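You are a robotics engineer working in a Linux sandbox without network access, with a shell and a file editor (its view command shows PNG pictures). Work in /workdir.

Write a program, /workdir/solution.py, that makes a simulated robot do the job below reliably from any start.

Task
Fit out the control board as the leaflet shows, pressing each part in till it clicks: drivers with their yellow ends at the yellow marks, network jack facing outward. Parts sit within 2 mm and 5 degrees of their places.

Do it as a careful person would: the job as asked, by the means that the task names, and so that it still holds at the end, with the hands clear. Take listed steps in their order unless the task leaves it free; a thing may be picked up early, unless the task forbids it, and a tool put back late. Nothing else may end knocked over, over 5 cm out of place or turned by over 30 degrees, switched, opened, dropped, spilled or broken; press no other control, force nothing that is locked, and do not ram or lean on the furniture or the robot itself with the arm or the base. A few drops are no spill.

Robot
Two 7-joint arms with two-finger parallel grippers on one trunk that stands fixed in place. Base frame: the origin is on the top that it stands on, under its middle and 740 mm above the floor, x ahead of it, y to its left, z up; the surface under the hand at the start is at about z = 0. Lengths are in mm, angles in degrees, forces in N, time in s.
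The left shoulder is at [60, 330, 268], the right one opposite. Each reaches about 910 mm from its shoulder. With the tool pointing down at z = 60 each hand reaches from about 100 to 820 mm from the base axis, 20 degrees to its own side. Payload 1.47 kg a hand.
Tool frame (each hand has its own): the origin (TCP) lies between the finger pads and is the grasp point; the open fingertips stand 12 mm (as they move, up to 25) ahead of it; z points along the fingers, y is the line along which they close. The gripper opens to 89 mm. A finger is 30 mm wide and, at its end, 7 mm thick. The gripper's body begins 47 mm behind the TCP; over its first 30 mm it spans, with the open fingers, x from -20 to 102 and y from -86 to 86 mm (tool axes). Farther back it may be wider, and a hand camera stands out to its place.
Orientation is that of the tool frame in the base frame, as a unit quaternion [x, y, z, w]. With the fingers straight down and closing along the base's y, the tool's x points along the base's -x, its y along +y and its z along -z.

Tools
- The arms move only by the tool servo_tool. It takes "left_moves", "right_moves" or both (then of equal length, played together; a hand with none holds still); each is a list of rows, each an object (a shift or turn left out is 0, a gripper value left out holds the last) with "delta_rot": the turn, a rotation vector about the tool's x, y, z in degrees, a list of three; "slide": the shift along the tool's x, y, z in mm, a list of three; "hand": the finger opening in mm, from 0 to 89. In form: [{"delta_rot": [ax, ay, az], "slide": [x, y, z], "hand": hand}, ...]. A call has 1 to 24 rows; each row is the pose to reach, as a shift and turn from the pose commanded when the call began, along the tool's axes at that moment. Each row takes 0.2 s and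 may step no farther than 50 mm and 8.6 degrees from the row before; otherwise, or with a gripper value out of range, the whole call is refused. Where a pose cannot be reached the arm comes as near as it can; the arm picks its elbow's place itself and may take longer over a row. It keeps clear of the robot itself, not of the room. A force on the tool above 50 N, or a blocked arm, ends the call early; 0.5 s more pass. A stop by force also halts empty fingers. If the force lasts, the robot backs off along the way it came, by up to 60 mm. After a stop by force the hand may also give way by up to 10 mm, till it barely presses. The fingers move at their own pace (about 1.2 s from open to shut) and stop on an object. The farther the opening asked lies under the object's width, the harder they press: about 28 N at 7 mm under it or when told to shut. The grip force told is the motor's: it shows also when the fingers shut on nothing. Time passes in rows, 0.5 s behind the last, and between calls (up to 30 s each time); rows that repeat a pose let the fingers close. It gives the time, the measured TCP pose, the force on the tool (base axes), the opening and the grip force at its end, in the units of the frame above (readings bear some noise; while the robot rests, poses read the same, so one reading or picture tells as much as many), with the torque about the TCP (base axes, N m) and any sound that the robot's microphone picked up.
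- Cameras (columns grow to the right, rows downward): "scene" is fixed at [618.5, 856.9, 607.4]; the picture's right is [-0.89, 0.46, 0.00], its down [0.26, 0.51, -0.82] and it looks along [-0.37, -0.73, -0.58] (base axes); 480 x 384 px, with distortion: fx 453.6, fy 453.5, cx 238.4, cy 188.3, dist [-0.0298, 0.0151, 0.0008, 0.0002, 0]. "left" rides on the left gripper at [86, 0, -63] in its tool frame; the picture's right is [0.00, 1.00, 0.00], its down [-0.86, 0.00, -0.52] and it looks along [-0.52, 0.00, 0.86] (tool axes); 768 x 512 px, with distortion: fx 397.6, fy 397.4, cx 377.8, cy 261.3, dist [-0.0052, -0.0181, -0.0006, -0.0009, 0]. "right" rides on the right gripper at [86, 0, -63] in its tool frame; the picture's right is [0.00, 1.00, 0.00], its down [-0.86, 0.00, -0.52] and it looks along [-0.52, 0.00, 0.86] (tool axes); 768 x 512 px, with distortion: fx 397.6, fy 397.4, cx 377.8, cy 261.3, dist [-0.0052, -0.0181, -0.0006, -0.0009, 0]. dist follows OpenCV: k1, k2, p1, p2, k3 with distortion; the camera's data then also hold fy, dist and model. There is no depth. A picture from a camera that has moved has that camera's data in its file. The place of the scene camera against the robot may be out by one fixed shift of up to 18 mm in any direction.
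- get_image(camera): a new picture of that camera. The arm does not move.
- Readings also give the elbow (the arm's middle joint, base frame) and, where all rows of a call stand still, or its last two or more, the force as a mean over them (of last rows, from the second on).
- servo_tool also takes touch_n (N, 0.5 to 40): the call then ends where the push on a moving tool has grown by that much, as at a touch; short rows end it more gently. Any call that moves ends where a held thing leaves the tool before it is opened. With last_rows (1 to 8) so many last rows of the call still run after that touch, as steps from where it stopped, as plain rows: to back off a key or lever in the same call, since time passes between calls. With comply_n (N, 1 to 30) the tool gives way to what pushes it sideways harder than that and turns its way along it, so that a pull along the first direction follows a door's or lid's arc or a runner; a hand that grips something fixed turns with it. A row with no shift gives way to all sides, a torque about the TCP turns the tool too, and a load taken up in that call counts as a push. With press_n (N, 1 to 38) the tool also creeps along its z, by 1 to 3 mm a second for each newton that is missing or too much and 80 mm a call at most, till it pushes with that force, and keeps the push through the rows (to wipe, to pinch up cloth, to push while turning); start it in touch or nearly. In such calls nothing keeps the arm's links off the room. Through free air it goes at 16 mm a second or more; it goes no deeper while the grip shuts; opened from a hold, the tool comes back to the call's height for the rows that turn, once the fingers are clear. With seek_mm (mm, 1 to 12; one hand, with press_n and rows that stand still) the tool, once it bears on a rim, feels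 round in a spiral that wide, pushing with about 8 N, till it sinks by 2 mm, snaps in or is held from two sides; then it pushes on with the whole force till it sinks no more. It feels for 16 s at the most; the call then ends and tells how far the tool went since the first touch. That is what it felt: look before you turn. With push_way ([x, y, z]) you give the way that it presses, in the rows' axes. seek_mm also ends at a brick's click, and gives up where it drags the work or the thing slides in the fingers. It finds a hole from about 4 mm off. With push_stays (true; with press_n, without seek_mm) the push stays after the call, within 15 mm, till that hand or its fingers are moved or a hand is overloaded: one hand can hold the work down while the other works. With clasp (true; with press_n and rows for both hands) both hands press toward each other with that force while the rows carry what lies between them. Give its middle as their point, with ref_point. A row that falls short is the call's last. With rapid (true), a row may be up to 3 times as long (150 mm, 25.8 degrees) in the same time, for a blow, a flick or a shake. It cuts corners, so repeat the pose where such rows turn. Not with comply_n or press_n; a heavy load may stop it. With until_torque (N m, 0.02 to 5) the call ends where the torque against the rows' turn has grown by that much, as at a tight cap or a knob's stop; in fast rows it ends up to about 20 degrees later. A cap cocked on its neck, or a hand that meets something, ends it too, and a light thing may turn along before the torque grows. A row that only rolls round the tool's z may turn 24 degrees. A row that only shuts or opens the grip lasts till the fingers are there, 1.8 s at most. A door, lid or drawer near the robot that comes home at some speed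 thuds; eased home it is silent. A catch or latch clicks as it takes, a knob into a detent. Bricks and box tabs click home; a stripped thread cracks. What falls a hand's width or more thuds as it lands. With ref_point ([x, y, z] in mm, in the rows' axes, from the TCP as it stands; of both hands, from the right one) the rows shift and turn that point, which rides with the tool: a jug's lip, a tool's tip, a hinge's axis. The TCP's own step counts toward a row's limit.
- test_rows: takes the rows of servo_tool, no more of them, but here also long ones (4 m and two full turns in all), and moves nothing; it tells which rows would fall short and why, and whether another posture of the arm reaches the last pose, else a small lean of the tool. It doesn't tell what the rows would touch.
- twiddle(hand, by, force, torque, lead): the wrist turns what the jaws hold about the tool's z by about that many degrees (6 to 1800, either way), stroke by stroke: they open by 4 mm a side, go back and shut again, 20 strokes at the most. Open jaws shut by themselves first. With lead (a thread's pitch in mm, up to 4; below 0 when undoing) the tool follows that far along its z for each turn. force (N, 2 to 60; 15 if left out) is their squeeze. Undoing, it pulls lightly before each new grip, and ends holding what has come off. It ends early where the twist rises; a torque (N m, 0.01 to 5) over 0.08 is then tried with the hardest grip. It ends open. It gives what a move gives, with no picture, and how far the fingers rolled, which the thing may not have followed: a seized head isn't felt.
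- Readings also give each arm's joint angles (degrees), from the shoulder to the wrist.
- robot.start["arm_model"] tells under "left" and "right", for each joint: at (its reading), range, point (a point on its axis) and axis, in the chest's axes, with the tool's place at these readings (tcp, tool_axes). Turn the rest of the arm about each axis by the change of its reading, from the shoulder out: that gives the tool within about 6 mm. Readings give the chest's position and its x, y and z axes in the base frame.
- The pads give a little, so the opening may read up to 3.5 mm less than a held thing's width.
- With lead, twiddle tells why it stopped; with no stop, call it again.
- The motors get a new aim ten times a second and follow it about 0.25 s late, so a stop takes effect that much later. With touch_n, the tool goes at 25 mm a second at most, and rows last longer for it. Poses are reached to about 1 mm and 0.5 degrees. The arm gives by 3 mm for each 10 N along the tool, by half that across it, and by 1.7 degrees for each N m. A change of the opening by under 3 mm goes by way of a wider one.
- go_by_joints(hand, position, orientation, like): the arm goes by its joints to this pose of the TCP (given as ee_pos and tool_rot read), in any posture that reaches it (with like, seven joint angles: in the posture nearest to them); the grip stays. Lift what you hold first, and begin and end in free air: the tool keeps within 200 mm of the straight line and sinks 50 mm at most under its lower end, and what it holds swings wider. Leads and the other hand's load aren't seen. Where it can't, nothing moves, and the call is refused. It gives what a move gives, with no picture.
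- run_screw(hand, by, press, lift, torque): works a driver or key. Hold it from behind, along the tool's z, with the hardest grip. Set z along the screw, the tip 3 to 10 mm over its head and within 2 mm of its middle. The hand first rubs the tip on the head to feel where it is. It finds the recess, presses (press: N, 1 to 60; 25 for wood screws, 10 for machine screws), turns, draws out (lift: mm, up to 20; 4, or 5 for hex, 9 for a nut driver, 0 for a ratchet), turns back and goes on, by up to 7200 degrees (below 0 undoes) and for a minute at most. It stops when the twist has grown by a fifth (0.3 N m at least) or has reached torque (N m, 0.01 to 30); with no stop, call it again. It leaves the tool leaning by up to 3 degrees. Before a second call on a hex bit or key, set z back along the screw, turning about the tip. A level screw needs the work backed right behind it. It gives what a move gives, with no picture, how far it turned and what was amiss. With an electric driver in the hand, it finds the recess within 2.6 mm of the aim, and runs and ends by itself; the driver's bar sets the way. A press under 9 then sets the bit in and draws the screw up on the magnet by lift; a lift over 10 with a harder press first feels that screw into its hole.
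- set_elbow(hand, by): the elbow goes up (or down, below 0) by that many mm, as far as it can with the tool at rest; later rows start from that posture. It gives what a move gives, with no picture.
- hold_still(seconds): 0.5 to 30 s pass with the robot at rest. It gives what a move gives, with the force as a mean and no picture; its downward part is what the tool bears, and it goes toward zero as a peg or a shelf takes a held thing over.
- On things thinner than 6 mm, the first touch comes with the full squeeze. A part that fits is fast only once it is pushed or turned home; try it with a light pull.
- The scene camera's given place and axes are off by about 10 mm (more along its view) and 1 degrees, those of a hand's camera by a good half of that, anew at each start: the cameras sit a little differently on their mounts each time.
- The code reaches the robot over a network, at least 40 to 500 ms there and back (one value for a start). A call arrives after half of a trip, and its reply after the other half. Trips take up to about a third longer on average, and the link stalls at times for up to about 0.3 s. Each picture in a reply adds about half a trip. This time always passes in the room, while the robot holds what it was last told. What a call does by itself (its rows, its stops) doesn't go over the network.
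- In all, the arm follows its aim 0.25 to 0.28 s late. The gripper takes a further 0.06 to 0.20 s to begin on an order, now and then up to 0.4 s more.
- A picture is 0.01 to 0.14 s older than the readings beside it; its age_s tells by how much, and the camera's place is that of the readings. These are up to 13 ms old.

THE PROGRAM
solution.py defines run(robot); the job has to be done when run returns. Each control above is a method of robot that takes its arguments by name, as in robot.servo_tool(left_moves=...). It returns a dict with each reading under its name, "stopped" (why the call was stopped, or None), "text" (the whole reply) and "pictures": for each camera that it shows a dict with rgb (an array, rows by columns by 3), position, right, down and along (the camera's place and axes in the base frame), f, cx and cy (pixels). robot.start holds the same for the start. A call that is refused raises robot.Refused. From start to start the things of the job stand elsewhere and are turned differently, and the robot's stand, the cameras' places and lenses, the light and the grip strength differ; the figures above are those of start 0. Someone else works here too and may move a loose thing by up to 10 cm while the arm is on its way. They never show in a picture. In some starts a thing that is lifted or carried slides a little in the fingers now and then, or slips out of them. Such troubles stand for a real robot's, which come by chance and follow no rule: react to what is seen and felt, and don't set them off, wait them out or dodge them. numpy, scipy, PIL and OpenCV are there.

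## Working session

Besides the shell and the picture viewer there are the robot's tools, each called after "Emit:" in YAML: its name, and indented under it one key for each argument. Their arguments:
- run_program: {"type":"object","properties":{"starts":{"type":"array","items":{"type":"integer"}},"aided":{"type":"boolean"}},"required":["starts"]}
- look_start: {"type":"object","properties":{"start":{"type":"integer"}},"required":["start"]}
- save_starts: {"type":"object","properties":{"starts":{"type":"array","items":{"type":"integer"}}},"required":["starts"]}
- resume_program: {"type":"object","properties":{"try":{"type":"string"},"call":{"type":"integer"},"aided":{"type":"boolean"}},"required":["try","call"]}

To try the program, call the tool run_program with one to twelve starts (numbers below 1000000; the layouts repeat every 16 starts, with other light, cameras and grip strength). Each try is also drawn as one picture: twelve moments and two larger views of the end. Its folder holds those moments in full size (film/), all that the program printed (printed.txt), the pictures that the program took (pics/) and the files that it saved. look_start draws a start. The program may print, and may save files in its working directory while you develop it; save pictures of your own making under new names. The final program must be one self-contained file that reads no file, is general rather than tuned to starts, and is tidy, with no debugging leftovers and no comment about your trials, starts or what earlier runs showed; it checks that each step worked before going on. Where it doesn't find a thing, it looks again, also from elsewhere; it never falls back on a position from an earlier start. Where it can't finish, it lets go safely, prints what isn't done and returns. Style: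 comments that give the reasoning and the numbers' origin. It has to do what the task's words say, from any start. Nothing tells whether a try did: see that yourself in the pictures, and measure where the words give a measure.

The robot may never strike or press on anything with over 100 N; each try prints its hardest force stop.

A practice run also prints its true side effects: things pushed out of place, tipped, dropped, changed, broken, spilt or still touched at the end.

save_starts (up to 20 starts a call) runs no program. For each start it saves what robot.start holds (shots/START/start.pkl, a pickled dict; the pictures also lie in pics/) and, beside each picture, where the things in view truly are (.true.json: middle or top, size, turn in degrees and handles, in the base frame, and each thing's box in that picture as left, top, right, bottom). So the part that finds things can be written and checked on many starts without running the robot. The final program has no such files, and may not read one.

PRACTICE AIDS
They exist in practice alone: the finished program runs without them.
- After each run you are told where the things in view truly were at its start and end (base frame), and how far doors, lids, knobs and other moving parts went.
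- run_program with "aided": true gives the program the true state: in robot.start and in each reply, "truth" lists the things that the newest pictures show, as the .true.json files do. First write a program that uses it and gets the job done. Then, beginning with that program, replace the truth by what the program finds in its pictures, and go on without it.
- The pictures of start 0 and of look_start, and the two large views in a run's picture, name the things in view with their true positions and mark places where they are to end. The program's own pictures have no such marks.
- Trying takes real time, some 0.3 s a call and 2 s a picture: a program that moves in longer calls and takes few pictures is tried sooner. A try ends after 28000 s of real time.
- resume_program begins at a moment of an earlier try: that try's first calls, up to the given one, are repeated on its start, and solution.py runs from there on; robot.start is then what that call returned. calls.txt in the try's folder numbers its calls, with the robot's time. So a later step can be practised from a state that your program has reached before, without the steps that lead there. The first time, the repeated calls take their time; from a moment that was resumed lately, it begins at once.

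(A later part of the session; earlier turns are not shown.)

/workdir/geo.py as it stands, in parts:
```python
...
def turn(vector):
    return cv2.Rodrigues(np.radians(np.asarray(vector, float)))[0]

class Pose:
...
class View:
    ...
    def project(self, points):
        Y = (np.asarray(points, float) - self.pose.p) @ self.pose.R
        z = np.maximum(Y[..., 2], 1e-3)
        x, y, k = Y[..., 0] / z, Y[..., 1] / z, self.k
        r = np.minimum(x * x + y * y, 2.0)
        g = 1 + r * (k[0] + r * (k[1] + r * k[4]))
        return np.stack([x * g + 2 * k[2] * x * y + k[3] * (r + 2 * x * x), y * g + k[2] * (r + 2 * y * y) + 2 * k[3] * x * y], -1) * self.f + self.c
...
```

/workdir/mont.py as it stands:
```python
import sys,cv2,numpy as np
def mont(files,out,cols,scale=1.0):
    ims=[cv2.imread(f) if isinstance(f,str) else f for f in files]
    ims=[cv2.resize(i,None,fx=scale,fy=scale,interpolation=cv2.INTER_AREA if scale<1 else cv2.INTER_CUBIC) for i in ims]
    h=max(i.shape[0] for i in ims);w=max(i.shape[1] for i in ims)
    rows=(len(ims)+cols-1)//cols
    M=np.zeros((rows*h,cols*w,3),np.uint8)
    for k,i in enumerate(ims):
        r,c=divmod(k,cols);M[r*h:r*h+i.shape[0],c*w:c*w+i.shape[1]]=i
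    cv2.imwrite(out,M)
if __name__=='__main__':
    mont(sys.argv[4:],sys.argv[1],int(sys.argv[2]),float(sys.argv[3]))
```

```bash
cd /workdir; cat geo.py cal.py fitparts.py
```

```text
import numpy as np, cv2
from scipy.spatial.transform import Rotation

def unit(v):
    v = np.asarray(v, float)
    return v / np.linalg.norm(v, axis=-1, keepdims=True)

def turn(vector):
    return cv2.Rodrigues(np.radians(np.asarray(vector, float)))[0]

class Pose:
    def __init__(self, p=(0, 0, 0), R=None):
        self.p = np.array(p, float)
        self.R = np.eye(3) if R is None else np.array(R, float)
    def __mul__(self, other):
        return Pose(self.p + self.R @ other.p, self.R @ other.R)
    def __call__(self, points):
        return np.asarray(points, float) @ self.R.T + self.p
    def inv(self):
        return Pose(-self.R.T @ self.p, self.R.T)
    def moved(self, twist):
        twist = np.asarray(twist, float)
        return Pose(self.p + twist[:3], turn(twist[3:]) @ self.R if len(twist) > 3 else self.R)
    def since(self, other):
        return np.r_[self.p - other.p, Rotation.from_matrix(self.R @ other.R.T).as_rotvec(degrees=True)]
    def __repr__(self):
        return '%s %s' % (np.round(self.p, 2), np.round(Rotation.from_matrix(self.R).as_euler('ZYX', degrees=True), 2))

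class Shape:
    def __init__(self, boxes, step=4.0):
        self.material = [b[0] for b in boxes]
        self.lo = np.array([b[1:7:2] for b in boxes], float)
        self.hi = np.array([b[2:7:2] for b in boxes], float)
        mids, halves, src = [], [], []
        for k, (b, lo, hi) in enumerate(zip(boxes, self.lo, self.hi)):
            if len(b) > 7:
                continue
            for a in range(3):
                length = hi[a] - lo[a]
                if length < 2:
                    continue
                n = max(1, round(length / step))
                for t in (np.arange(n) + 0.5) / n:
                    for s1 in (0, 1):
                        for s2 in (0, 1):
                            w = np.roll([t, s1, s2], a)
                            if hi[2] - lo[2] < 0.5 and w[2] == 0: continue
                            mids.append(lo + w * (hi - lo))
                            halves.append(np.eye(3)[a] * min(length / n / 2, length / 2 - 0.5))
                            src.append((k, *w))
        self.mids, self.halves, self.src = np.array(mids), np.array(halves), np.array(src)

def cast(bodies, origin, rays):
    depth = np.full(len(rays), np.inf)
    label = np.full((len(rays), 3), -1)
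    rows = np.arange(len(rays))
    for k, (shape, pose) in enumerate(bodies):
        o = pose.R.T @ (origin - pose.p)
        d = rays @ pose.R
        inv = 1 / np.where(np.abs(d) < 1e-9, 1e-9, d)[:, None, :]
        t0, t1 = (shape.lo - o) * inv, (shape.hi - o) * inv
        enter = np.minimum(t0, t1)
        near, far = enter.max(2), np.maximum(t0, t1).min(2)
        near[(near > far) | (near < 0)] = np.inf
        box = near.argmin(1)
        t = near[rows, box]
        hit = t < depth
        depth[hit] = t[hit]
        label[hit] = np.c_[np.full(len(rays), k), box, enter[rows, box].argmax(1)][hit]
    return depth, label

class View:
    def __init__(self, pic, pose=None):
        self.rgb = pic['rgb']
        self.img = self.rgb.astype(np.float32)
        self.f = np.array([pic['f'], pic.get('fy', pic['f'])])
        self.c = np.array([pic['cx'], pic['cy']])
        self.k = np.array(pic.get('dist', np.zeros(5)), float)
        self.told = Pose(pic['position'], Rotation.from_matrix(np.array([pic['right'], pic['down'], pic['along']]).T).as_matrix())
        self.pose = pose or self.told
    def project(self, points):
        Y = (np.asarray(points, float) - self.pose.p) @ self.pose.R
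        z = np.maximum(Y[..., 2], 1e-3)
        x, y, k = Y[..., 0] / z, Y[..., 1] / z, self.k
        r = np.minimum(x * x + y * y, 2.0)
        g = 1 + r * (k[0] + r * (k[1] + r * k[4]))
        return np.stack([x * g + 2 * k[2] * x * y + k[3] * (r + 2 * x * x), y * g + k[2] * (r + 2 * y * y) + 2 * k[3] * x * y], -1) * self.f + self.c
    def rays(self, pixels):
        K = np.array([[self.f[0], 0, self.c[0]], [0, self.f[1], self.c[1]], [0, 0, 1]])
        n = cv2.undistortPoints(np.asarray(pixels, float).reshape(-1, 1, 2), K, self.k).reshape(-1, 2)
        return unit(np.c_[n, np.ones(len(n))]) @ self.pose.R.T
    def on_level(self, pixels, z):
        d = self.rays(pixels)
        return self.pose.p + d * ((z - self.pose.p[2]) / d[:, 2])[:, None]
    def inside(self, pixels, margin=0):
        h, w = self.rgb.shape[:2]
        return (pixels[..., 0] > margin) & (pixels[..., 0] < w - 1 - margin) & (pixels[..., 1] > margin) & (pixels[..., 1] < h - 1 - margin)

def visible_edges(view, shape, pose, others=()):
    X, H = pose(shape.mids), shape.halves @ pose.R.T
    uv = view.project(X)
    along = view.project(X + H) - uv
    length = np.linalg.norm(along, axis=1)
    idx = np.flatnonzero(view.inside(uv, 6) & (length > 1.0))
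    if not len(idx): return idx
    bodies = [(shape, pose), *others]
    dist = np.linalg.norm(X[idx] - view.pose.p, axis=1)
    depth, _ = cast(bodies, view.pose.p, unit(X[idx] - view.pose.p))
    keep = depth > dist - 0.3
    idx, dist = idx[keep], dist[keep]
    if not len(idx): return idx
    n = along[idx, ::-1] * [1, -1] / length[idx, None]
    sides = []
    for s in (-0.8, 0.8):
        d, l = cast(bodies, view.pose.p, view.rays(uv[idx] + s * n))
        sides.append((d, l, np.array([bodies[b][0].material[k] if b >= 0 else '' for b, k, _ in l])))
    (d0, l0, m0), (d1, l1, m1) = sides
    differ = (m0 != m1) | (l0[:, 2] != l1[:, 2]) | (np.abs(np.minimum(d0, 1e4) - np.minimum(d1, 1e4)) > 2.5)
    return idx[differ & (np.minimum(d0, d1) > dist - 6)]

def find_edges(view, X, H, reach):
    uv = view.project(X)
    along = view.project(X + H) - uv
    n = unit(along[:, ::-1] * [1, -1])
    offs = np.arange(-reach - 1, reach + 1.01, 0.5)
    grid = uv[:, None, None] + offs[None, :, None, None] * n[:, None, None] + np.linspace(-0.8, 0.8, 5)[None, None, :, None] * along[:, None, None]
    g = grid.reshape(len(X), -1, 2).astype(np.float32)
    prof = cv2.remap(view.img, g[..., 0], g[..., 1], cv2.INTER_CUBIC, borderMode=cv2.BORDER_REPLICATE).reshape(len(X), len(offs), 5, 3).mean(2)
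    G = np.linalg.norm(prof[:, 2:] - prof[:, :-2], axis=2)
    a, b, c = G[:, :-2], G[:, 1:-1], G[:, 2:]
    d = offs[2:-2] + 0.25 * (a - c) / np.minimum(a - 2 * b + c, -1e-6)
    score = np.where((b >= a) & (b >= c) & (b > 3), np.sqrt(b) * np.exp(-0.5 * (offs[2:-2] / (0.6 * reach)) ** 2), 0)
    j = score.argmax(1); r = np.arange(len(X))
    ok = score[r, j] > 0
    return uv, n, np.where(ok, d[r, j], 0), np.where(ok, b[r, j], 0)

def draw(view, bodies, k=3, box=None, gamma=0.7):
    pts = []
    for i, (s, p) in enumerate(bodies):
        idx = visible_edges(view, s, p, bodies[:i] + bodies[i + 1:])
        if len(idx):
            X, H = p(s.mids[idx]), s.halves[idx] @ p.R.T
            pts.append(np.stack([view.project(X - H * .5), view.project(X + H * .5)], 1))
    pts = np.concatenate(pts) if pts else np.zeros((0, 2, 2))
    if box is None:
        a = np.maximum(pts.reshape(-1, 2).min(0) - 12, 0).astype(int); b = (pts.reshape(-1, 2).max(0) + 12).astype(int)
    else: a, b = np.array(box[:2]), np.array(box[2:])
    im = view.rgb[a[1]:b[1], a[0]:b[0], ::-1]
    if k > 20: k = k / max(im.shape)
    im = cv2.resize((255 * (im / 255.) ** gamma).astype(np.uint8), None, fx=k, fy=k, interpolation=cv2.INTER_CUBIC)
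    for q in pts:
        q = (((q - a + .5) * k - .5) * 16).astype(int); cv2.line(im, tuple(q[0]), tuple(q[1]), (255, 0, 255), 1, cv2.LINE_AA, 4)
    return im

def jacobian(view, X, n, centre):
    uv = view.project(X)
    J = np.stack([((view.project(X + e * .01) - uv) * n).sum(1) / .01 for e in np.eye(3)], 1)
    return np.c_[J, np.radians(np.cross(X - centre, J))]

def fit(shape, pose, looks, slack, reaches=(4, 3, 2, 1.5)):
    prior = np.diag(1 / np.asarray(slack, float) ** 2) if np.ndim(slack) == 1 else slack
    start = pose
    for reach in reaches:
        rows = []
        for view, others in looks:
            idx = visible_edges(view, shape, pose, others)
            X = pose(shape.mids[idx])
            uv, n, d, g = find_edges(view, X, shape.halves[idx] @ pose.R.T, reach)
            rows.append((jacobian(view, X, n, pose.p), d, g, idx, uv + n * d[:, None], n))
        J, d, g = (np.concatenate([r[k] for r in rows]) for k in range(3))
        step = np.zeros(6)
        for s in np.geomspace(reach, reach / 4, 6):
            w = np.minimum(g / 20, 1) / (1 + ((d - J @ step) / s) ** 2) ** 2 / (s + 0.3) ** 2
            info = J.T @ (J * w[:, None])
            step = np.linalg.solve(info + prior, J.T @ (w * d) - prior @ pose.since(start))
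        pose = pose.moved(step)
    good = (np.abs(d - J @ step) < 0.7) & (g > 5)
    return pose, good.mean(), info, rows

def slab(m, u, v, w, l, z0, z1): return (m, u - w / 2, u + w / 2, v - l / 2, v + l / 2, z0, z1)
BOARD = Shape([slab('pcb', 0, 0, 175.6, 103.7, -1.6, 0), slab('plate', 0, 0, 204, 116, -15.6, -8.4), slab('black', -58, -27.9, 30.7, 22.8, 0, 9.1), slab('black', -8, -25.9, 25.5, 18, 0, 8.4), slab('black', 65, 0, 14.2, 14.2, 0, .45)]
 + [slab('green', u, -34, 19.7, 11.8, 0, 8.9) for u in (34, 64)] + [slab('silver', u, v, 8, 8, 0, 12) + (0,) for u in (62, 74) for v in (20, 33)]
 + [b for u in (-57, -27, 3, 33) for b in (slab('black', u, 23.8, 17.9, 24, 0, 8.3), slab('yellow', u, 9.6, 18.1, 4.1, 0, .1), slab('white', u, 46.15, 12.5, 4.8, 0, 6.6))], 6)
from geo import *
import pickle,sys
from scipy.optimize import least_squares
np.set_printoptions(precision=2,suppress=True,linewidth=170)
def coarse(v,B):
    best=None
    im=v.img;G=sum(cv2.GaussianBlur(np.abs(cv2.Sobel(im,-1,*o)).sum(2),(0,0),1.5) for o in ((1,0),(0,1)));G=np.sqrt(G)
    idx=visible_edges(v,BOARD,B)
    for dz in (-12,-8,-4,0,4,8,12):
        uv=v.project(B(BOARD.mids[idx])+v.pose.R[:,2]*dz)
        for dx in range(-24,25,2):
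            for dy in range(-24,25,2):
                q=np.clip(np.round(uv+[dx,dy]).astype(int),0,[767,511]);s=G[q[:,1],q[:,0]].mean()
                if best is None or s>best[0]:best=(s,dx,dy,dz)
    _,dx,dy,dz=best;d=(B.p-v.pose.p)@v.pose.R[:,2]
    return B.moved(v.pose.R@[dx*d/v.f[0],dy*d/v.f[0],dz])
for run,xy in (('006_start0',(353.6,219)),('006_start5',(283,149)),('006_start6',(353,219))):
  D=pickle.load(open(f'runs/{run}/log.pkl','rb'))
  if run=='006_start0':D['log']+=pickle.load(open(f'runs/005_start0/log.pkl','rb'))['log']
  for side in ('left','right'):
    O=[];B=Pose([*xy,15.6],turn([0,0,-135]))
    for e in D['log']:
        if e['tag']!='board' or e['side']!=side:continue
        v=View(e['pic']);p,q,info,rows=fit(BOARD,coarse(v,B),[(v,[])],[10,10,10,2,2,2],(6,5,4,3,2,1.5))
        if q<.45 or np.linalg.norm(v.pose.p-B.p)<130:print('skip',q);continue
        _,d,g,idx,uv,n=rows[0];m=(np.abs(d)<.8)&(g>8);O.append((v,BOARD.mids[idx[m]],uv[m],n[m],v.f.copy(),v.c.copy(),v.k.copy()))
    def solve(name,si,pv):
        sig=np.r_[[8]*3,[1]*3,[5,5,1e-3,1e-3,1e-3,2],si];sv=np.array([1,1,1,.3,.3,.3])*pv
        def res(x):
            c=x[:len(sig)]*sig;dv=x[len(sig):].reshape(-1,6)*sv;out=[]
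            for (v,X,uv,n,f,cc,k),d in zip(O,dv):
                v.pose=v.told*Pose(c[:3]+d[:3],turn(c[3:6]+d[3:]));v.f=f*(1+c[12]/100+np.array([0,c[13]/100]));v.c=cc+c[14:16];v.k=k+[c[16]/100,0,0,0,0]
                out.append(((v.project(B.moved(c[6:12])(X))-uv)*n).sum(1)/.5)
            return np.r_[np.concatenate(out),x]
        r=least_squares(res,np.zeros(len(sig)+6*len(O)),max_nfev=15);c=r.x[:len(sig)]*sig;dv=r.x[len(sig):].reshape(-1,6)*sv
        print(run,side,name,len(O),'cost',round(r.cost),'mount',c[:6],'B',B.moved(c[6:12]).p[:2],round(c[11],2),'K',c[12:],'dv',dv.std(0))
    solve('none',[1e-4]*5,.15);solve('f   ',[2,1e-4,1e-4,1e-4,1e-4],.15);solve('all ',[2,1,5,5,2],.15)
from geo import *
import pickle,sys
from mont import mont
np.set_printoptions(precision=2,suppress=True,linewidth=170)
def dimfit(make,P,groups,fixed=(),reaches=(4,3,2,1.5,1.2,1.2),slack=(5,5,.02,.1,.1,10),vslack=.15):
    # groups: list of [pose,[views]]
    keys=[k for k in P if k not in fixed];x=np.array([P[k] for k in keys],float);x0=x.copy();n=len(x)
    mk=lambda x:make({**P,**dict(zip(keys,x))})
    nv=sum(len(g[1]) for g in groups);N=n+6*len(groups)+2*nv
    for reach in reaches:
        S=mk(x);dlo=[];dhi=[]
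        for j in range(n):
            y=x.copy();y[j]+=1e-3;S2=mk(y);dlo.append((S2.lo-S.lo)*1e3);dhi.append((S2.hi-S.hi)*1e3)
        k=S.src[:,0].astype(int);w=S.src[:,1:];dM=np.array(dlo)[:,k]*(1-w)+np.array(dhi)[:,k]*w
        A=[];r=[];wt=[];c=n+6*len(groups)
        for a,(ps,views) in enumerate(groups):
            for v in views:
                idx=visible_edges(v,S,ps);X=ps(S.mids[idx]);uv,nn,d,g=find_edges(v,X,S.halves[idx]@ps.R.T,reach);J=jacobian(v,X,nn,ps.p)
                M=np.zeros((len(X),N));M[:,:n]=np.einsum('ij,kij->ik',J[:,:3]@ps.R,dM[:,idx]);M[:,n+6*a:n+6*a+6]=J;M[:,c:c+2]=nn;c+=2
                A.append(M);r.append(d);wt.append(np.minimum(g,20)/20)
        A=np.vstack(A);r=np.concatenate(r);wt=np.concatenate(wt);dx=np.zeros(N)
        reg=np.r_[np.full(n,1.),np.tile(.1/np.array(slack)**2,len(groups)),np.full(2*nv,.1/(3*vslack)**2)]
        for _ in range(8):
            ww=wt/(1+((r-A@dx)/(reach/3))**2);H=A.T@(A*ww[:,None])+np.diag(reg);dx=np.linalg.solve(H,A.T@(ww*r))
        x+=dx[:n]
        for a,g in enumerate(groups):g[0]=g[0].moved(dx[n+6*a:n+6*a+6])
    print(np.median(np.abs(r-A@dx)[wt>0]),{k:round(float(v),2) for k,v in zip(keys,x)},[g[0] for g in groups])
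    return mk(x)
def driver(P):
    b=[slab('white',0,0,P['w'],P['l'],P['z0'],P['z1']),('yellow',-P['yw']/2,P['yw']/2,P['y0'],P['y1'],P['z1'],P['yh']),('blue',-P['hw']/2,P['hw']/2,P['h0'],P['h1'],P['z1'],P['hb'])]
    b+=[('blue',x-P['ft']/2,x+P['ft']/2,P['h0'],P['h1'],P['hb'],P['H']) for x in np.linspace(-1,1,5)*(P['hw']-P['ft'])/2]
    b+=[slab('black',x,0,2.5,P['l'],6,P['z0']) for x in (-6.35,6.35)]+[slab('pin',x,0,.7,18.4,0,6)+(0,) for x in (-6.35,6.35)]
    return Shape(b,3)
def net(P):
    b=[slab('navy',0,0,P['w'],P['l'],P['z0'],P['z1']),('silver',-P['jw']/2,P['jw']/2,P['j0'],P['j1'],P['z1'],P['H']),('black',-P['ow']/2,P['ow']/2,P['j0']-.1,P['j0'],P['o0'],P['o1'])]
    return Shape(b,3)
def term(P):
    return Shape([slab('green',0,0,P['w'],P['l'],P['z0'],P['H'])],3)
def fuse(P):
    return Shape([slab('blue',0,0,P['t'],P['w'],P['z0'],P['z1']),slab('blue',0,0,P['ct'],P['cw'],P['z1'],P['H'])]+[slab('silver',0,y,.8,P['bw'],0,P['z0']) for y in (-P['by'],P['by'])],3)
if __name__=='__main__':
    D=pickle.load(open('runs/005_start0/log.pkl','rb'));M={'left':[3.99,1.29,.06,.22,.26,-.11],'right':[-.67,-1.15,14.1,-.05,-.25,-.22]}
    V=[View(e['pic']) for e in D['log']]
    for v,e in zip(V,D['log']):c=M[e['side']];v.pose=v.told*Pose(c[:3],turn(c[3:]))
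    ims=[]
    for mk,P,ps,ids,fx,sl in [(driver,dict(w=15.2,l=20.3,z0=8.5,z1=10.1,yw=14,y0=-10,y1=-5.5,yh=13,hw=14,h0=-4.8,h1=9.5,hb=12,ft=1.2,H=22),Pose([485,362,0],turn([0,0,-51])),range(9,15),(),(5,5,.002,.01,.01,10)),
      (net,dict(w=24,l=26,z0=8.5,z1=10.1,jw=16,j0=-8,j1=13,H=23.6,ow=12,o0=12.5,o1=20),Pose([405,165,0],turn([0,0,220])),[25,26,27,1,2,3,4,5,6,7,8],(),(5,5,.002,.01,.01,10)),
      (term,dict(w=16,l=13,z0=7,H=22),Pose([323,33,0],turn([0,0,110])),[28,29,30],(),(5,5,.002,.01,.01,10)),
      (fuse,dict(t=4.4,w=18.6,z0=6.5,z1=17,ct=5,cw=19.1,H=19,bw=5.2,by=4.65),Pose([274,286,2.3],turn([0,0,57])@turn([0,88,0]))*Pose([0,0,-9.5]),[31,32,33,1,2,5],('H',),(5,5,.3,1,1,10))]:
        vs=[V[i] for i in ids];ps=fit(mk(P),ps,[(v,[]) for v in vs],[3,3,.01,.01,.01,5],(5,4,3))[0]
        g=[[ps,vs]];S=dimfit(mk,P,g,fx,slack=sl);ims+=[draw(v,[(S,g[0][0])],380) for v in vs[:5 if mk is driver else 4 if mk is net else 3]]
    mont(ims,'v/a.png',5)
```

```bash
cd /workdir; cat > t1.py <<'E'
import pickle,cv2
from mont import mont
D=pickle.load(open('runs/008_start0/log.pkl','rb'))
print([(i,e['tag'],e['side']) for i,e in enumerate(D['log'])])
mont([e['pic']['rgb'][:,:,::-1].copy() for e in D['log']][:12],'v/a.png',3,0.8)
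E
python t1.py; ls runs/008_start0 runs/008_start0/film
```

```text
[(0, 'pre', 'right'), (1, 'held', 'right'), (2, 'held', 'right'), (3, 'T', 'left'), (4, 'T', 'left'), (5, 'G', 'right'), (6, 'T', 'left'), (7, 'G', 'right'), (8, 'T', 'left'), (9, 'T', 'left'), (10, 'G', 'right'), (11, 'hover', 'left'), (12, 'in', 'left'), (13, 'out', 'left')]
runs/008_start0:
calls.txt
film
film.png
log.pkl
pics
printed.txt
solution.py

runs/008_start0/film:
00_0s.png
01_12s.png
02_23s.png
03_40s.png
04_50s.png
05_61s.png
06_72s.png
07_83s.png
08_94s.png
09_115s.png
10_128s.png
11_143s.png
```

View /workdir/v/a.png

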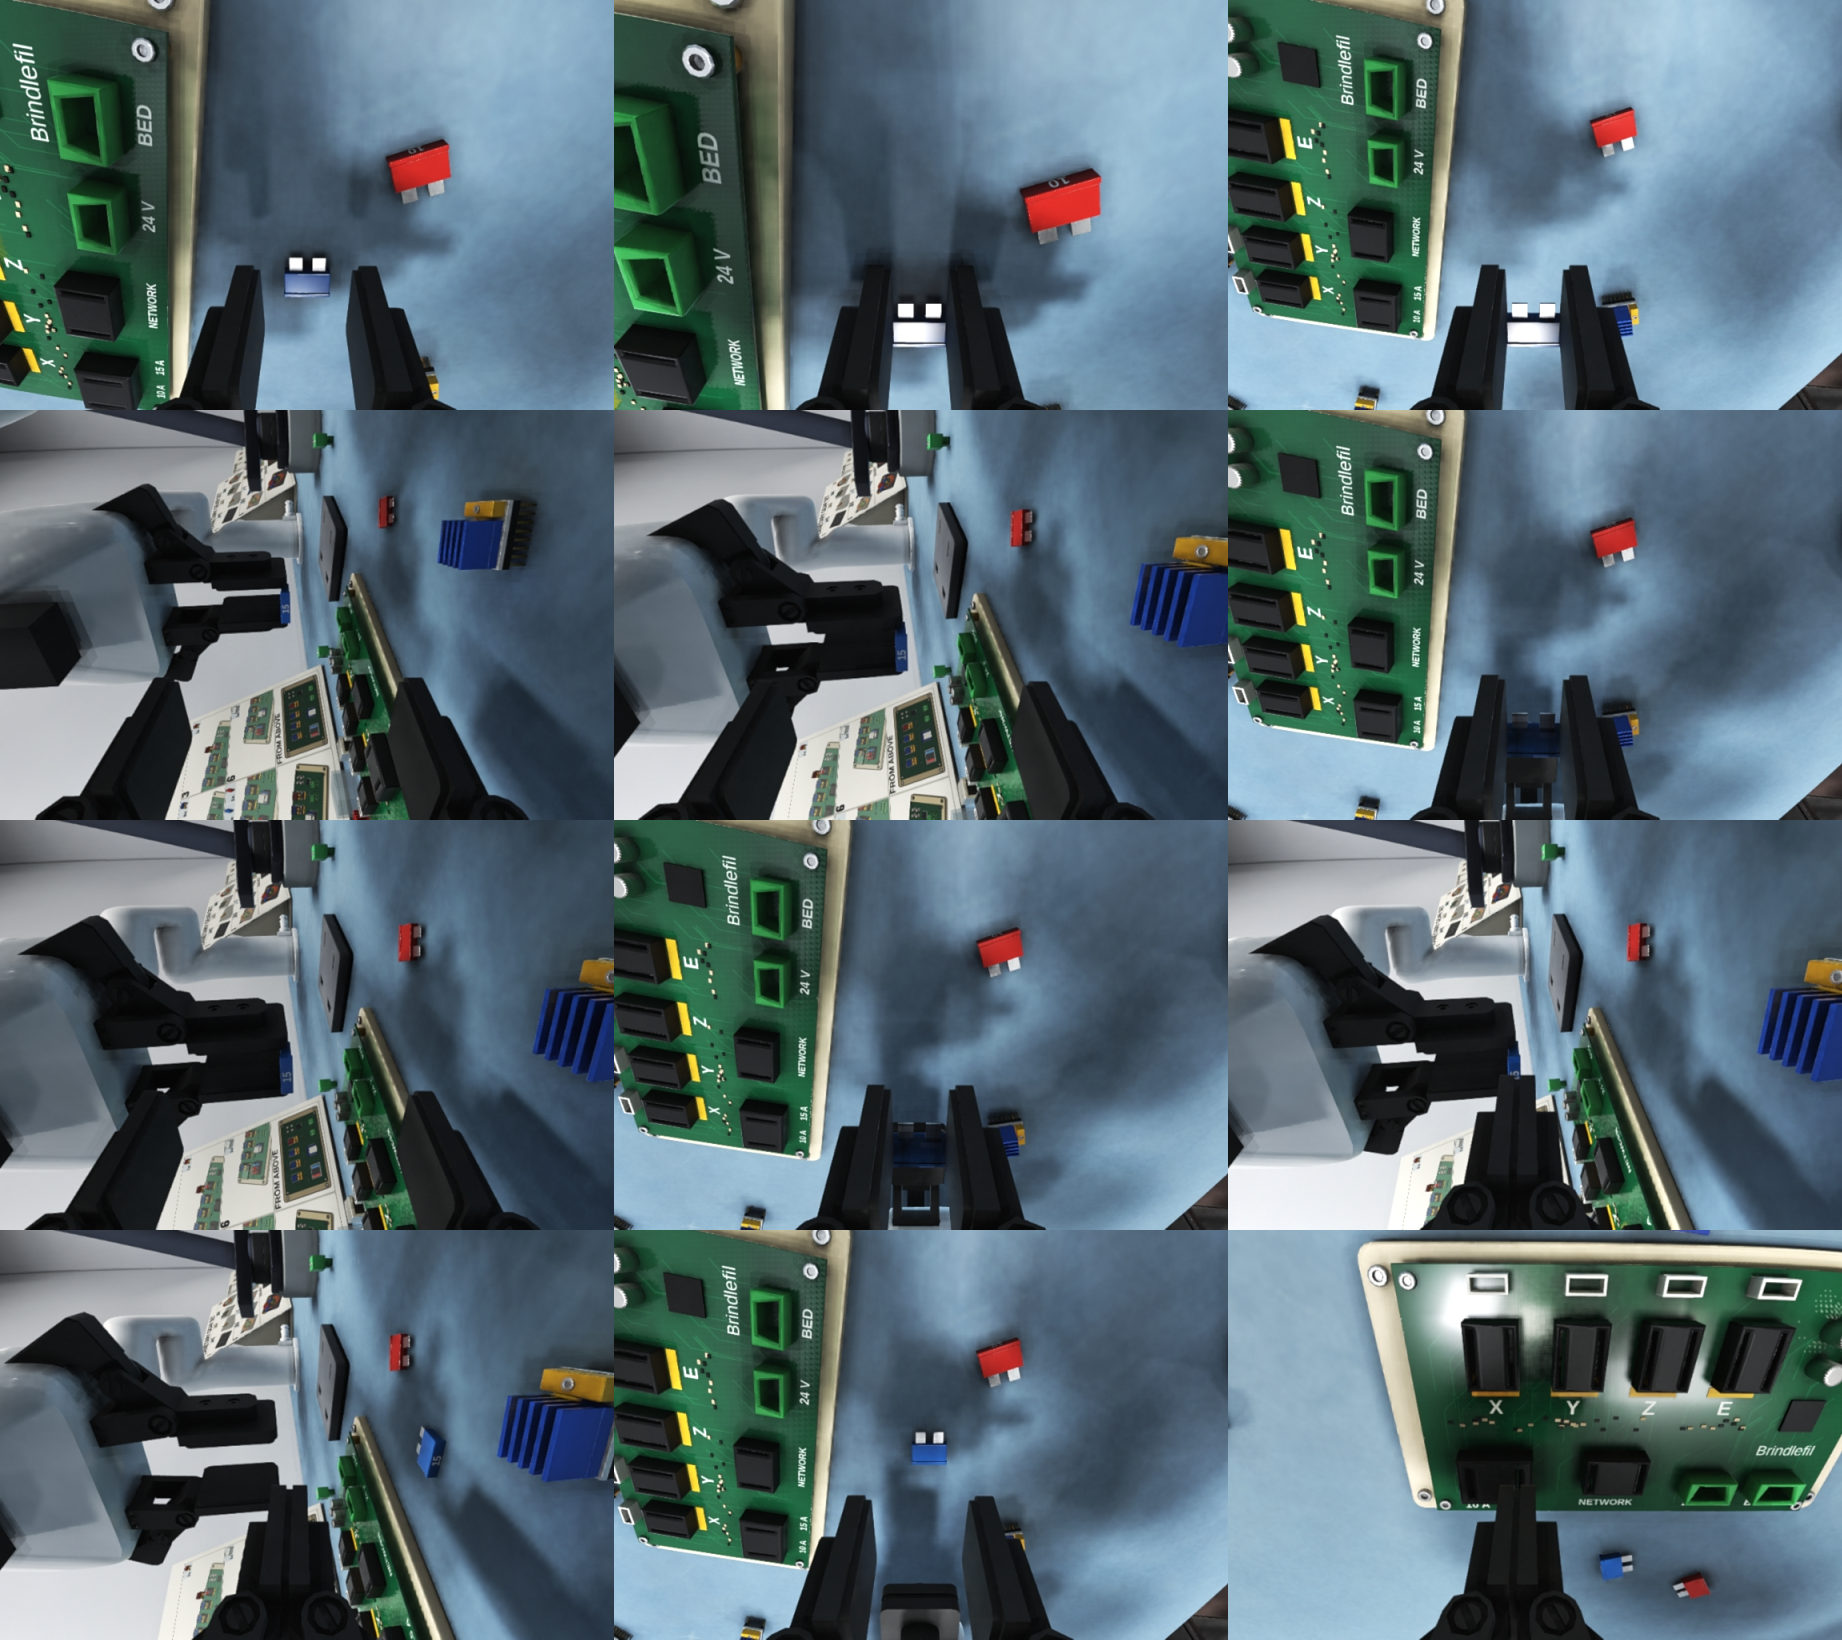

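View /workdir/runs/008_start0/film.png

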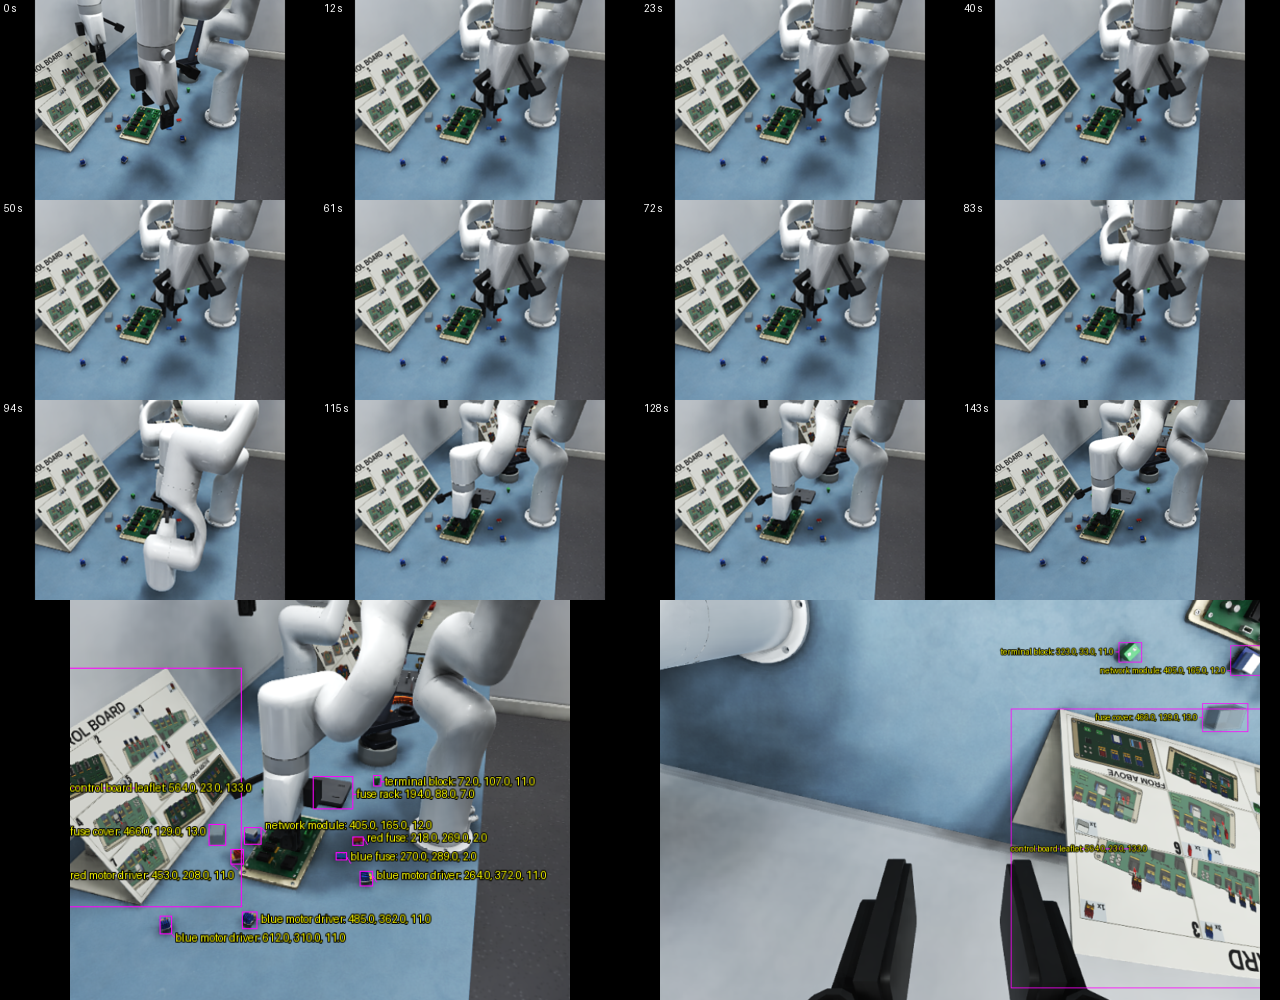

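```bash
cd /workdir
cat > t1.py <<'E'
import pickle,cv2
from geo import *
from mont import mont
np.set_printoptions(precision=1,suppress=True,linewidth=170)
D=pickle.load(open('runs/005_start0/log.pkl','rb'));M={'left':[3.99,1.29,.06,.22,.26,-.11],'right':[-.67,-1.15,14.1,-.05,-.25,-.22]}
for i in range(34,46):
    e=D['log'][i];print(i,e['tag'],e['side'],np.array(e['pic']['position']),np.array(e['pic']['along']),[ (e['prev'][s+'_ee_pos'],e['prev'][s+'_tool_rot'],e['prev'][s+'_grip_width']) for s in('left','right')])
mont([D['log'][i]['pic']['rgb'][:,:,::-1].copy() for i in (34,35,36,37,38,40,42,44)],'v/a.png',3,0.8)
print(D['model'])
E
python t1.py
```

```text
34 grip_side left [330.4 432.  393. ] [ 0.  -0.9 -0.4] [([330.7, 325.2, 390.8], [0.675, 0.676, -0.21, 0.21], 88.9), ([329.7, 129.6, 200.2], [0.0, 1.0, 0.0, -0.001], 88.9)]
35 grip_side left [330.5 432.1 392.9] [ 0.  -0.9 -0.4] [([330.7, 325.2, 390.8], [0.675, 0.676, -0.21, 0.21], 88.9), ([329.7, 129.6, 200.2], [0.0, 1.0, 0.0, -0.001], 88.9)]
36 grip_side left [330.5 432.1 392.9] [ 0.  -0.9 -0.4] [([330.7, 325.2, 390.8], [0.675, 0.676, -0.21, 0.21], 88.9), ([329.7, 129.6, 200.2], [0.0, 1.0, 0.0, -0.001], 88.9)]
37 grip_side left [330.5 432.1 392.9] [ 0.  -0.9 -0.4] [([330.7, 325.2, 390.8], [0.675, 0.676, -0.21, 0.21], 88.9), ([329.7, 129.6, 200.2], [0.0, 1.0, 0.0, -0.001], 88.9)]
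38 grip_front left [330.5 432.1 392.9] [ 0.  -0.9 -0.4] [([330.7, 325.2, 390.8], [0.675, 0.676, -0.21, 0.21], 88.9), ([329.7, 129.6, 200.2], [0.0, 1.0, 0.0, -0.001], 88.9)]
39 own right [330.2 216.  264. ] [-0.  -0.5 -0.9] [([330.5, 325.2, 391.1], [0.675, 0.675, -0.211, 0.212], 88.9), ([329.9, 130.1, 200.1], [0.707, 0.707, 0.0, -0.001], 0.0)]
40 grip_front left [330.5 432.1 392.9] [ 0.  -0.9 -0.4] [([330.7, 325.2, 390.8], [0.675, 0.676, -0.21, 0.21], 88.9), ([329.7, 129.6, 200.2], [0.0, 1.0, 0.0, -0.001], 88.9)]
41 own right [330.2 216.  264. ] [-0.  -0.5 -0.9] [([330.5, 325.2, 391.1], [0.675, 0.675, -0.211, 0.212], 88.9), ([329.9, 130.1, 200.1], [0.707, 0.707, 0.0, -0.001], 19.8)]
42 grip_front left [330.5 432.1 392.9] [ 0.  -0.9 -0.4] [([330.7, 325.2, 390.8], [0.675, 0.676, -0.21, 0.21], 88.9), ([329.7, 129.6, 200.2], [0.0, 1.0, 0.0, -0.001], 88.9)]
43 own right [330.2 216.  264. ] [-0.  -0.5 -0.9] [([330.5, 325.2, 391.1], [0.675, 0.675, -0.211, 0.212], 88.9), ([329.9, 130.1, 200.1], [0.707, 0.707, 0.0, -0.001], 40.1)]
44 grip_front left [330.5 432.1 392.9] [ 0.  -0.9 -0.4] [([330.7, 325.2, 390.8], [0.675, 0.676, -0.21, 0.21], 88.9), ([329.7, 129.6, 200.2], [0.0, 1.0, 0.0, -0.001], 88.9)]
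45 own right [330.2 216.  264. ] [-0.  -0.5 -0.9] [([330.5, 325.2, 391.1], [0.675, 0.675, -0.211, 0.212], 88.9), ([329.9, 130.1, 200.1], [0.707, 0.707, 0.0, -0.001], 89.0)]
{'left': {'at': [-29.01, -16.48, 5.38, 126.18, 1.62, 70.23, 155.61], 'range': [[-175.0, 175.0], [-116.0, 118.0], [-175.0, 175.0], [-3.0, 181.0], [-175.0, 175.0], [-95.0, 178.0], [-175.0, 175.0]], 'point': [[60.0, 330.0, 0.0], [60.0, 330.0, 0.0], [-12.7, 289.7, 281.0], [33.6, 309.7, 295.8], [351.9, 451.7, 252.9], [351.9, 451.7, 252.9], [421.1, 483.0, 155.9]], 'axis': [[0.0, 0.0, -1.0], [-0.485, 0.8745, 0.0], [0.248, 0.1375, -0.9589], [-0.4042, 0.9143, 0.0266], [-0.8571, -0.3887, 0.3381], [-0.413, 0.9107, 0.0], [-0.0001, 0.0, 1.0]], 'slides': [False, False, False, False, False, False, False], 'tcp': [421.1, 483.1, 6.1], 'tool_axes': [[-1.0, 0.0, -0.0001], [0.0, 1.0, 0.0], [0.0001, 0.0, -1.0]]}, 'right': {'at': [32.19, 17.87, 15.63, 88.78, -4.87, 74.0, -131.52], 'range': [[-175.0, 175.0], [-116.0, 118.0], [-175.0, 175.0], [-3.0, 181.0], [-175.0, 175.0], [-95.0, 178.0], [-175.0, 175.0]], 'point': [[60.0, -330.0, 0.0], [60.0, -330.0, 0.0], [136.1, -282.1, 278.9], [169.3, -244.5, 263.4], [406.7, 13.5, 243.4], [406.7, 13.5, 243.4], [457.0, 70.4, 146.4]], 'axis': [[0.0, 0.0, 1.0], [-0.5327, 0.8463, 0.0], [0.2596, 0.1635, 0.9518], [-0.7301, 0.6783, 0.0827], [0.6375, 0.7197, -0.2751], [-0.7484, 0.6633, 0.001], [-0.0005, 0.001, -1.0]], 'slides': [False, False, False, False, False, False, False], 'tcp': [457.0, 70.6, -3.4], 'tool_axes': [[-1.0, 0.0005, 0.0005], [0.0005, 1.0, 0.001], [-0.0005, 0.001, -1.0]]}}
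```

View /workdir/v/a.png

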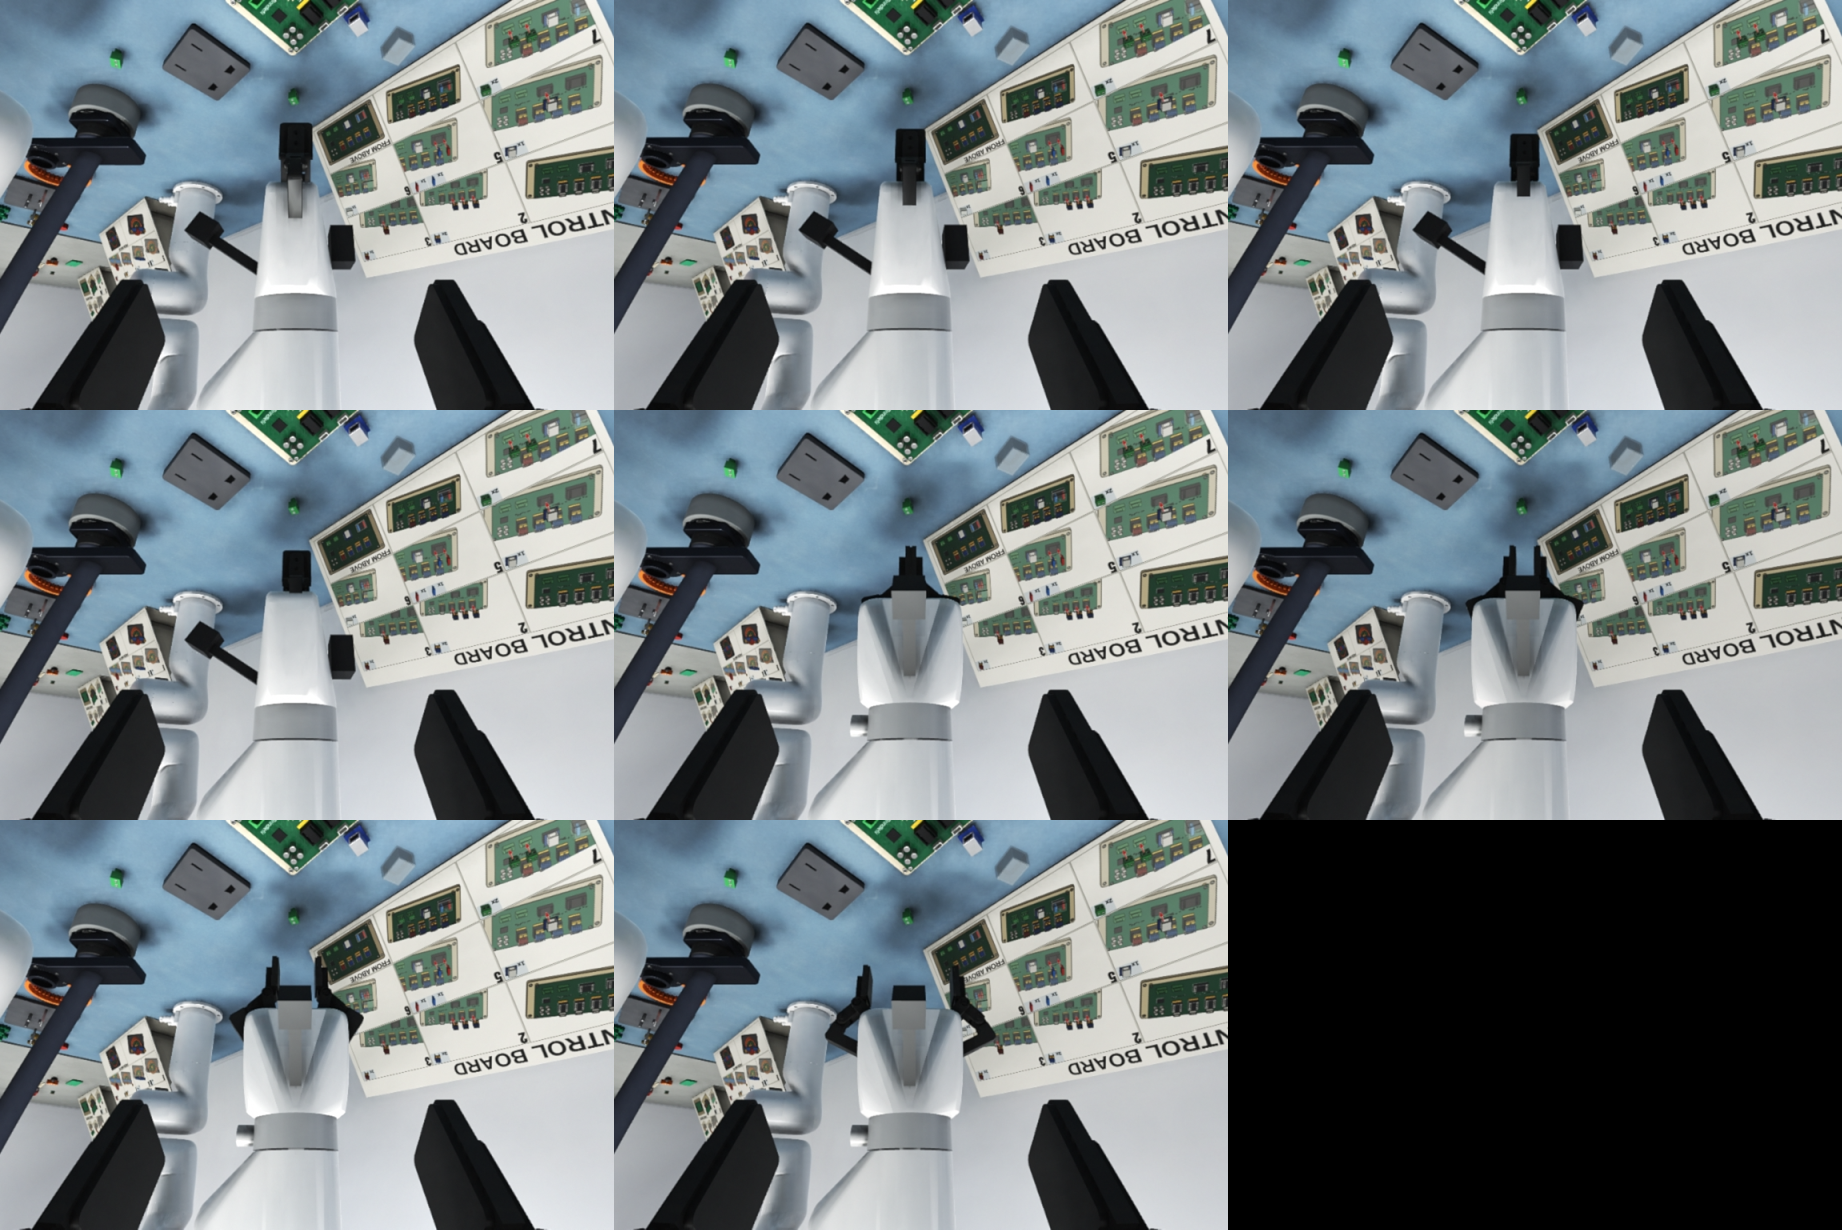

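```bash
cd /workdir; cat > rect.py <<'E'
from geo import *
def rectify(v,o,ex,ey,xr,yr,k=3,grid=20,gamma=.5):
    xs=np.arange(xr[0],xr[1],1/k);ys=np.arange(yr[0],yr[1],1/k)
    X=np.array(o)+xs[None,:,None]*np.array(ex)+ys[:,None,None]*np.array(ey)
    uv=v.project(X).astype(np.float32)
    im=cv2.remap(v.rgb[:,:,::-1].copy(),uv[...,0],uv[...,1],cv2.INTER_CUBIC)
    im=(255*(im/255.)**gamma).astype(np.uint8);ov=im.copy()
    for x in range(int(np.ceil(xr[0]/grid))*grid,int(xr[1]),grid):
        c=int((x-xr[0])*k);cv2.line(ov,(c,0),(c,len(ys)),(0,0,255),1);cv2.putText(im,str(x),(c+2,12),0,.4,(0,255,255))
    for y in range(int(np.ceil(yr[0]/grid))*grid,int(yr[1]),grid):
        c=int((y-yr[0])*k);cv2.line(ov,(0,c),(len(xs),c),(0,0,255),1);cv2.putText(im,str(y),(0,c-2),0,.4,(0,255,255))
    return cv2.addWeighted(im,.72,ov,.28,0)
E
cat > t1.py <<'E'
import pickle,cv2
from rect import *
from mont import mont
D=pickle.load(open('runs/005_start0/log.pkl','rb'));c=[3.99,1.29,.06,.22,.26,-.11]
ims=[]
for i in (35,38,40,42,44):
    v=View(D['log'][i]['pic']);v.pose=v.told*Pose(c[:3],turn(c[3:]))
    ims.append(rectify(v,[329.8,130,200.1],[-1,0,0],[0,0,-1],(-110,130),(-230,40),2.6))
mont(ims,'v/a.png',3)
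E
python t1.py
```

```text
(no output)
```

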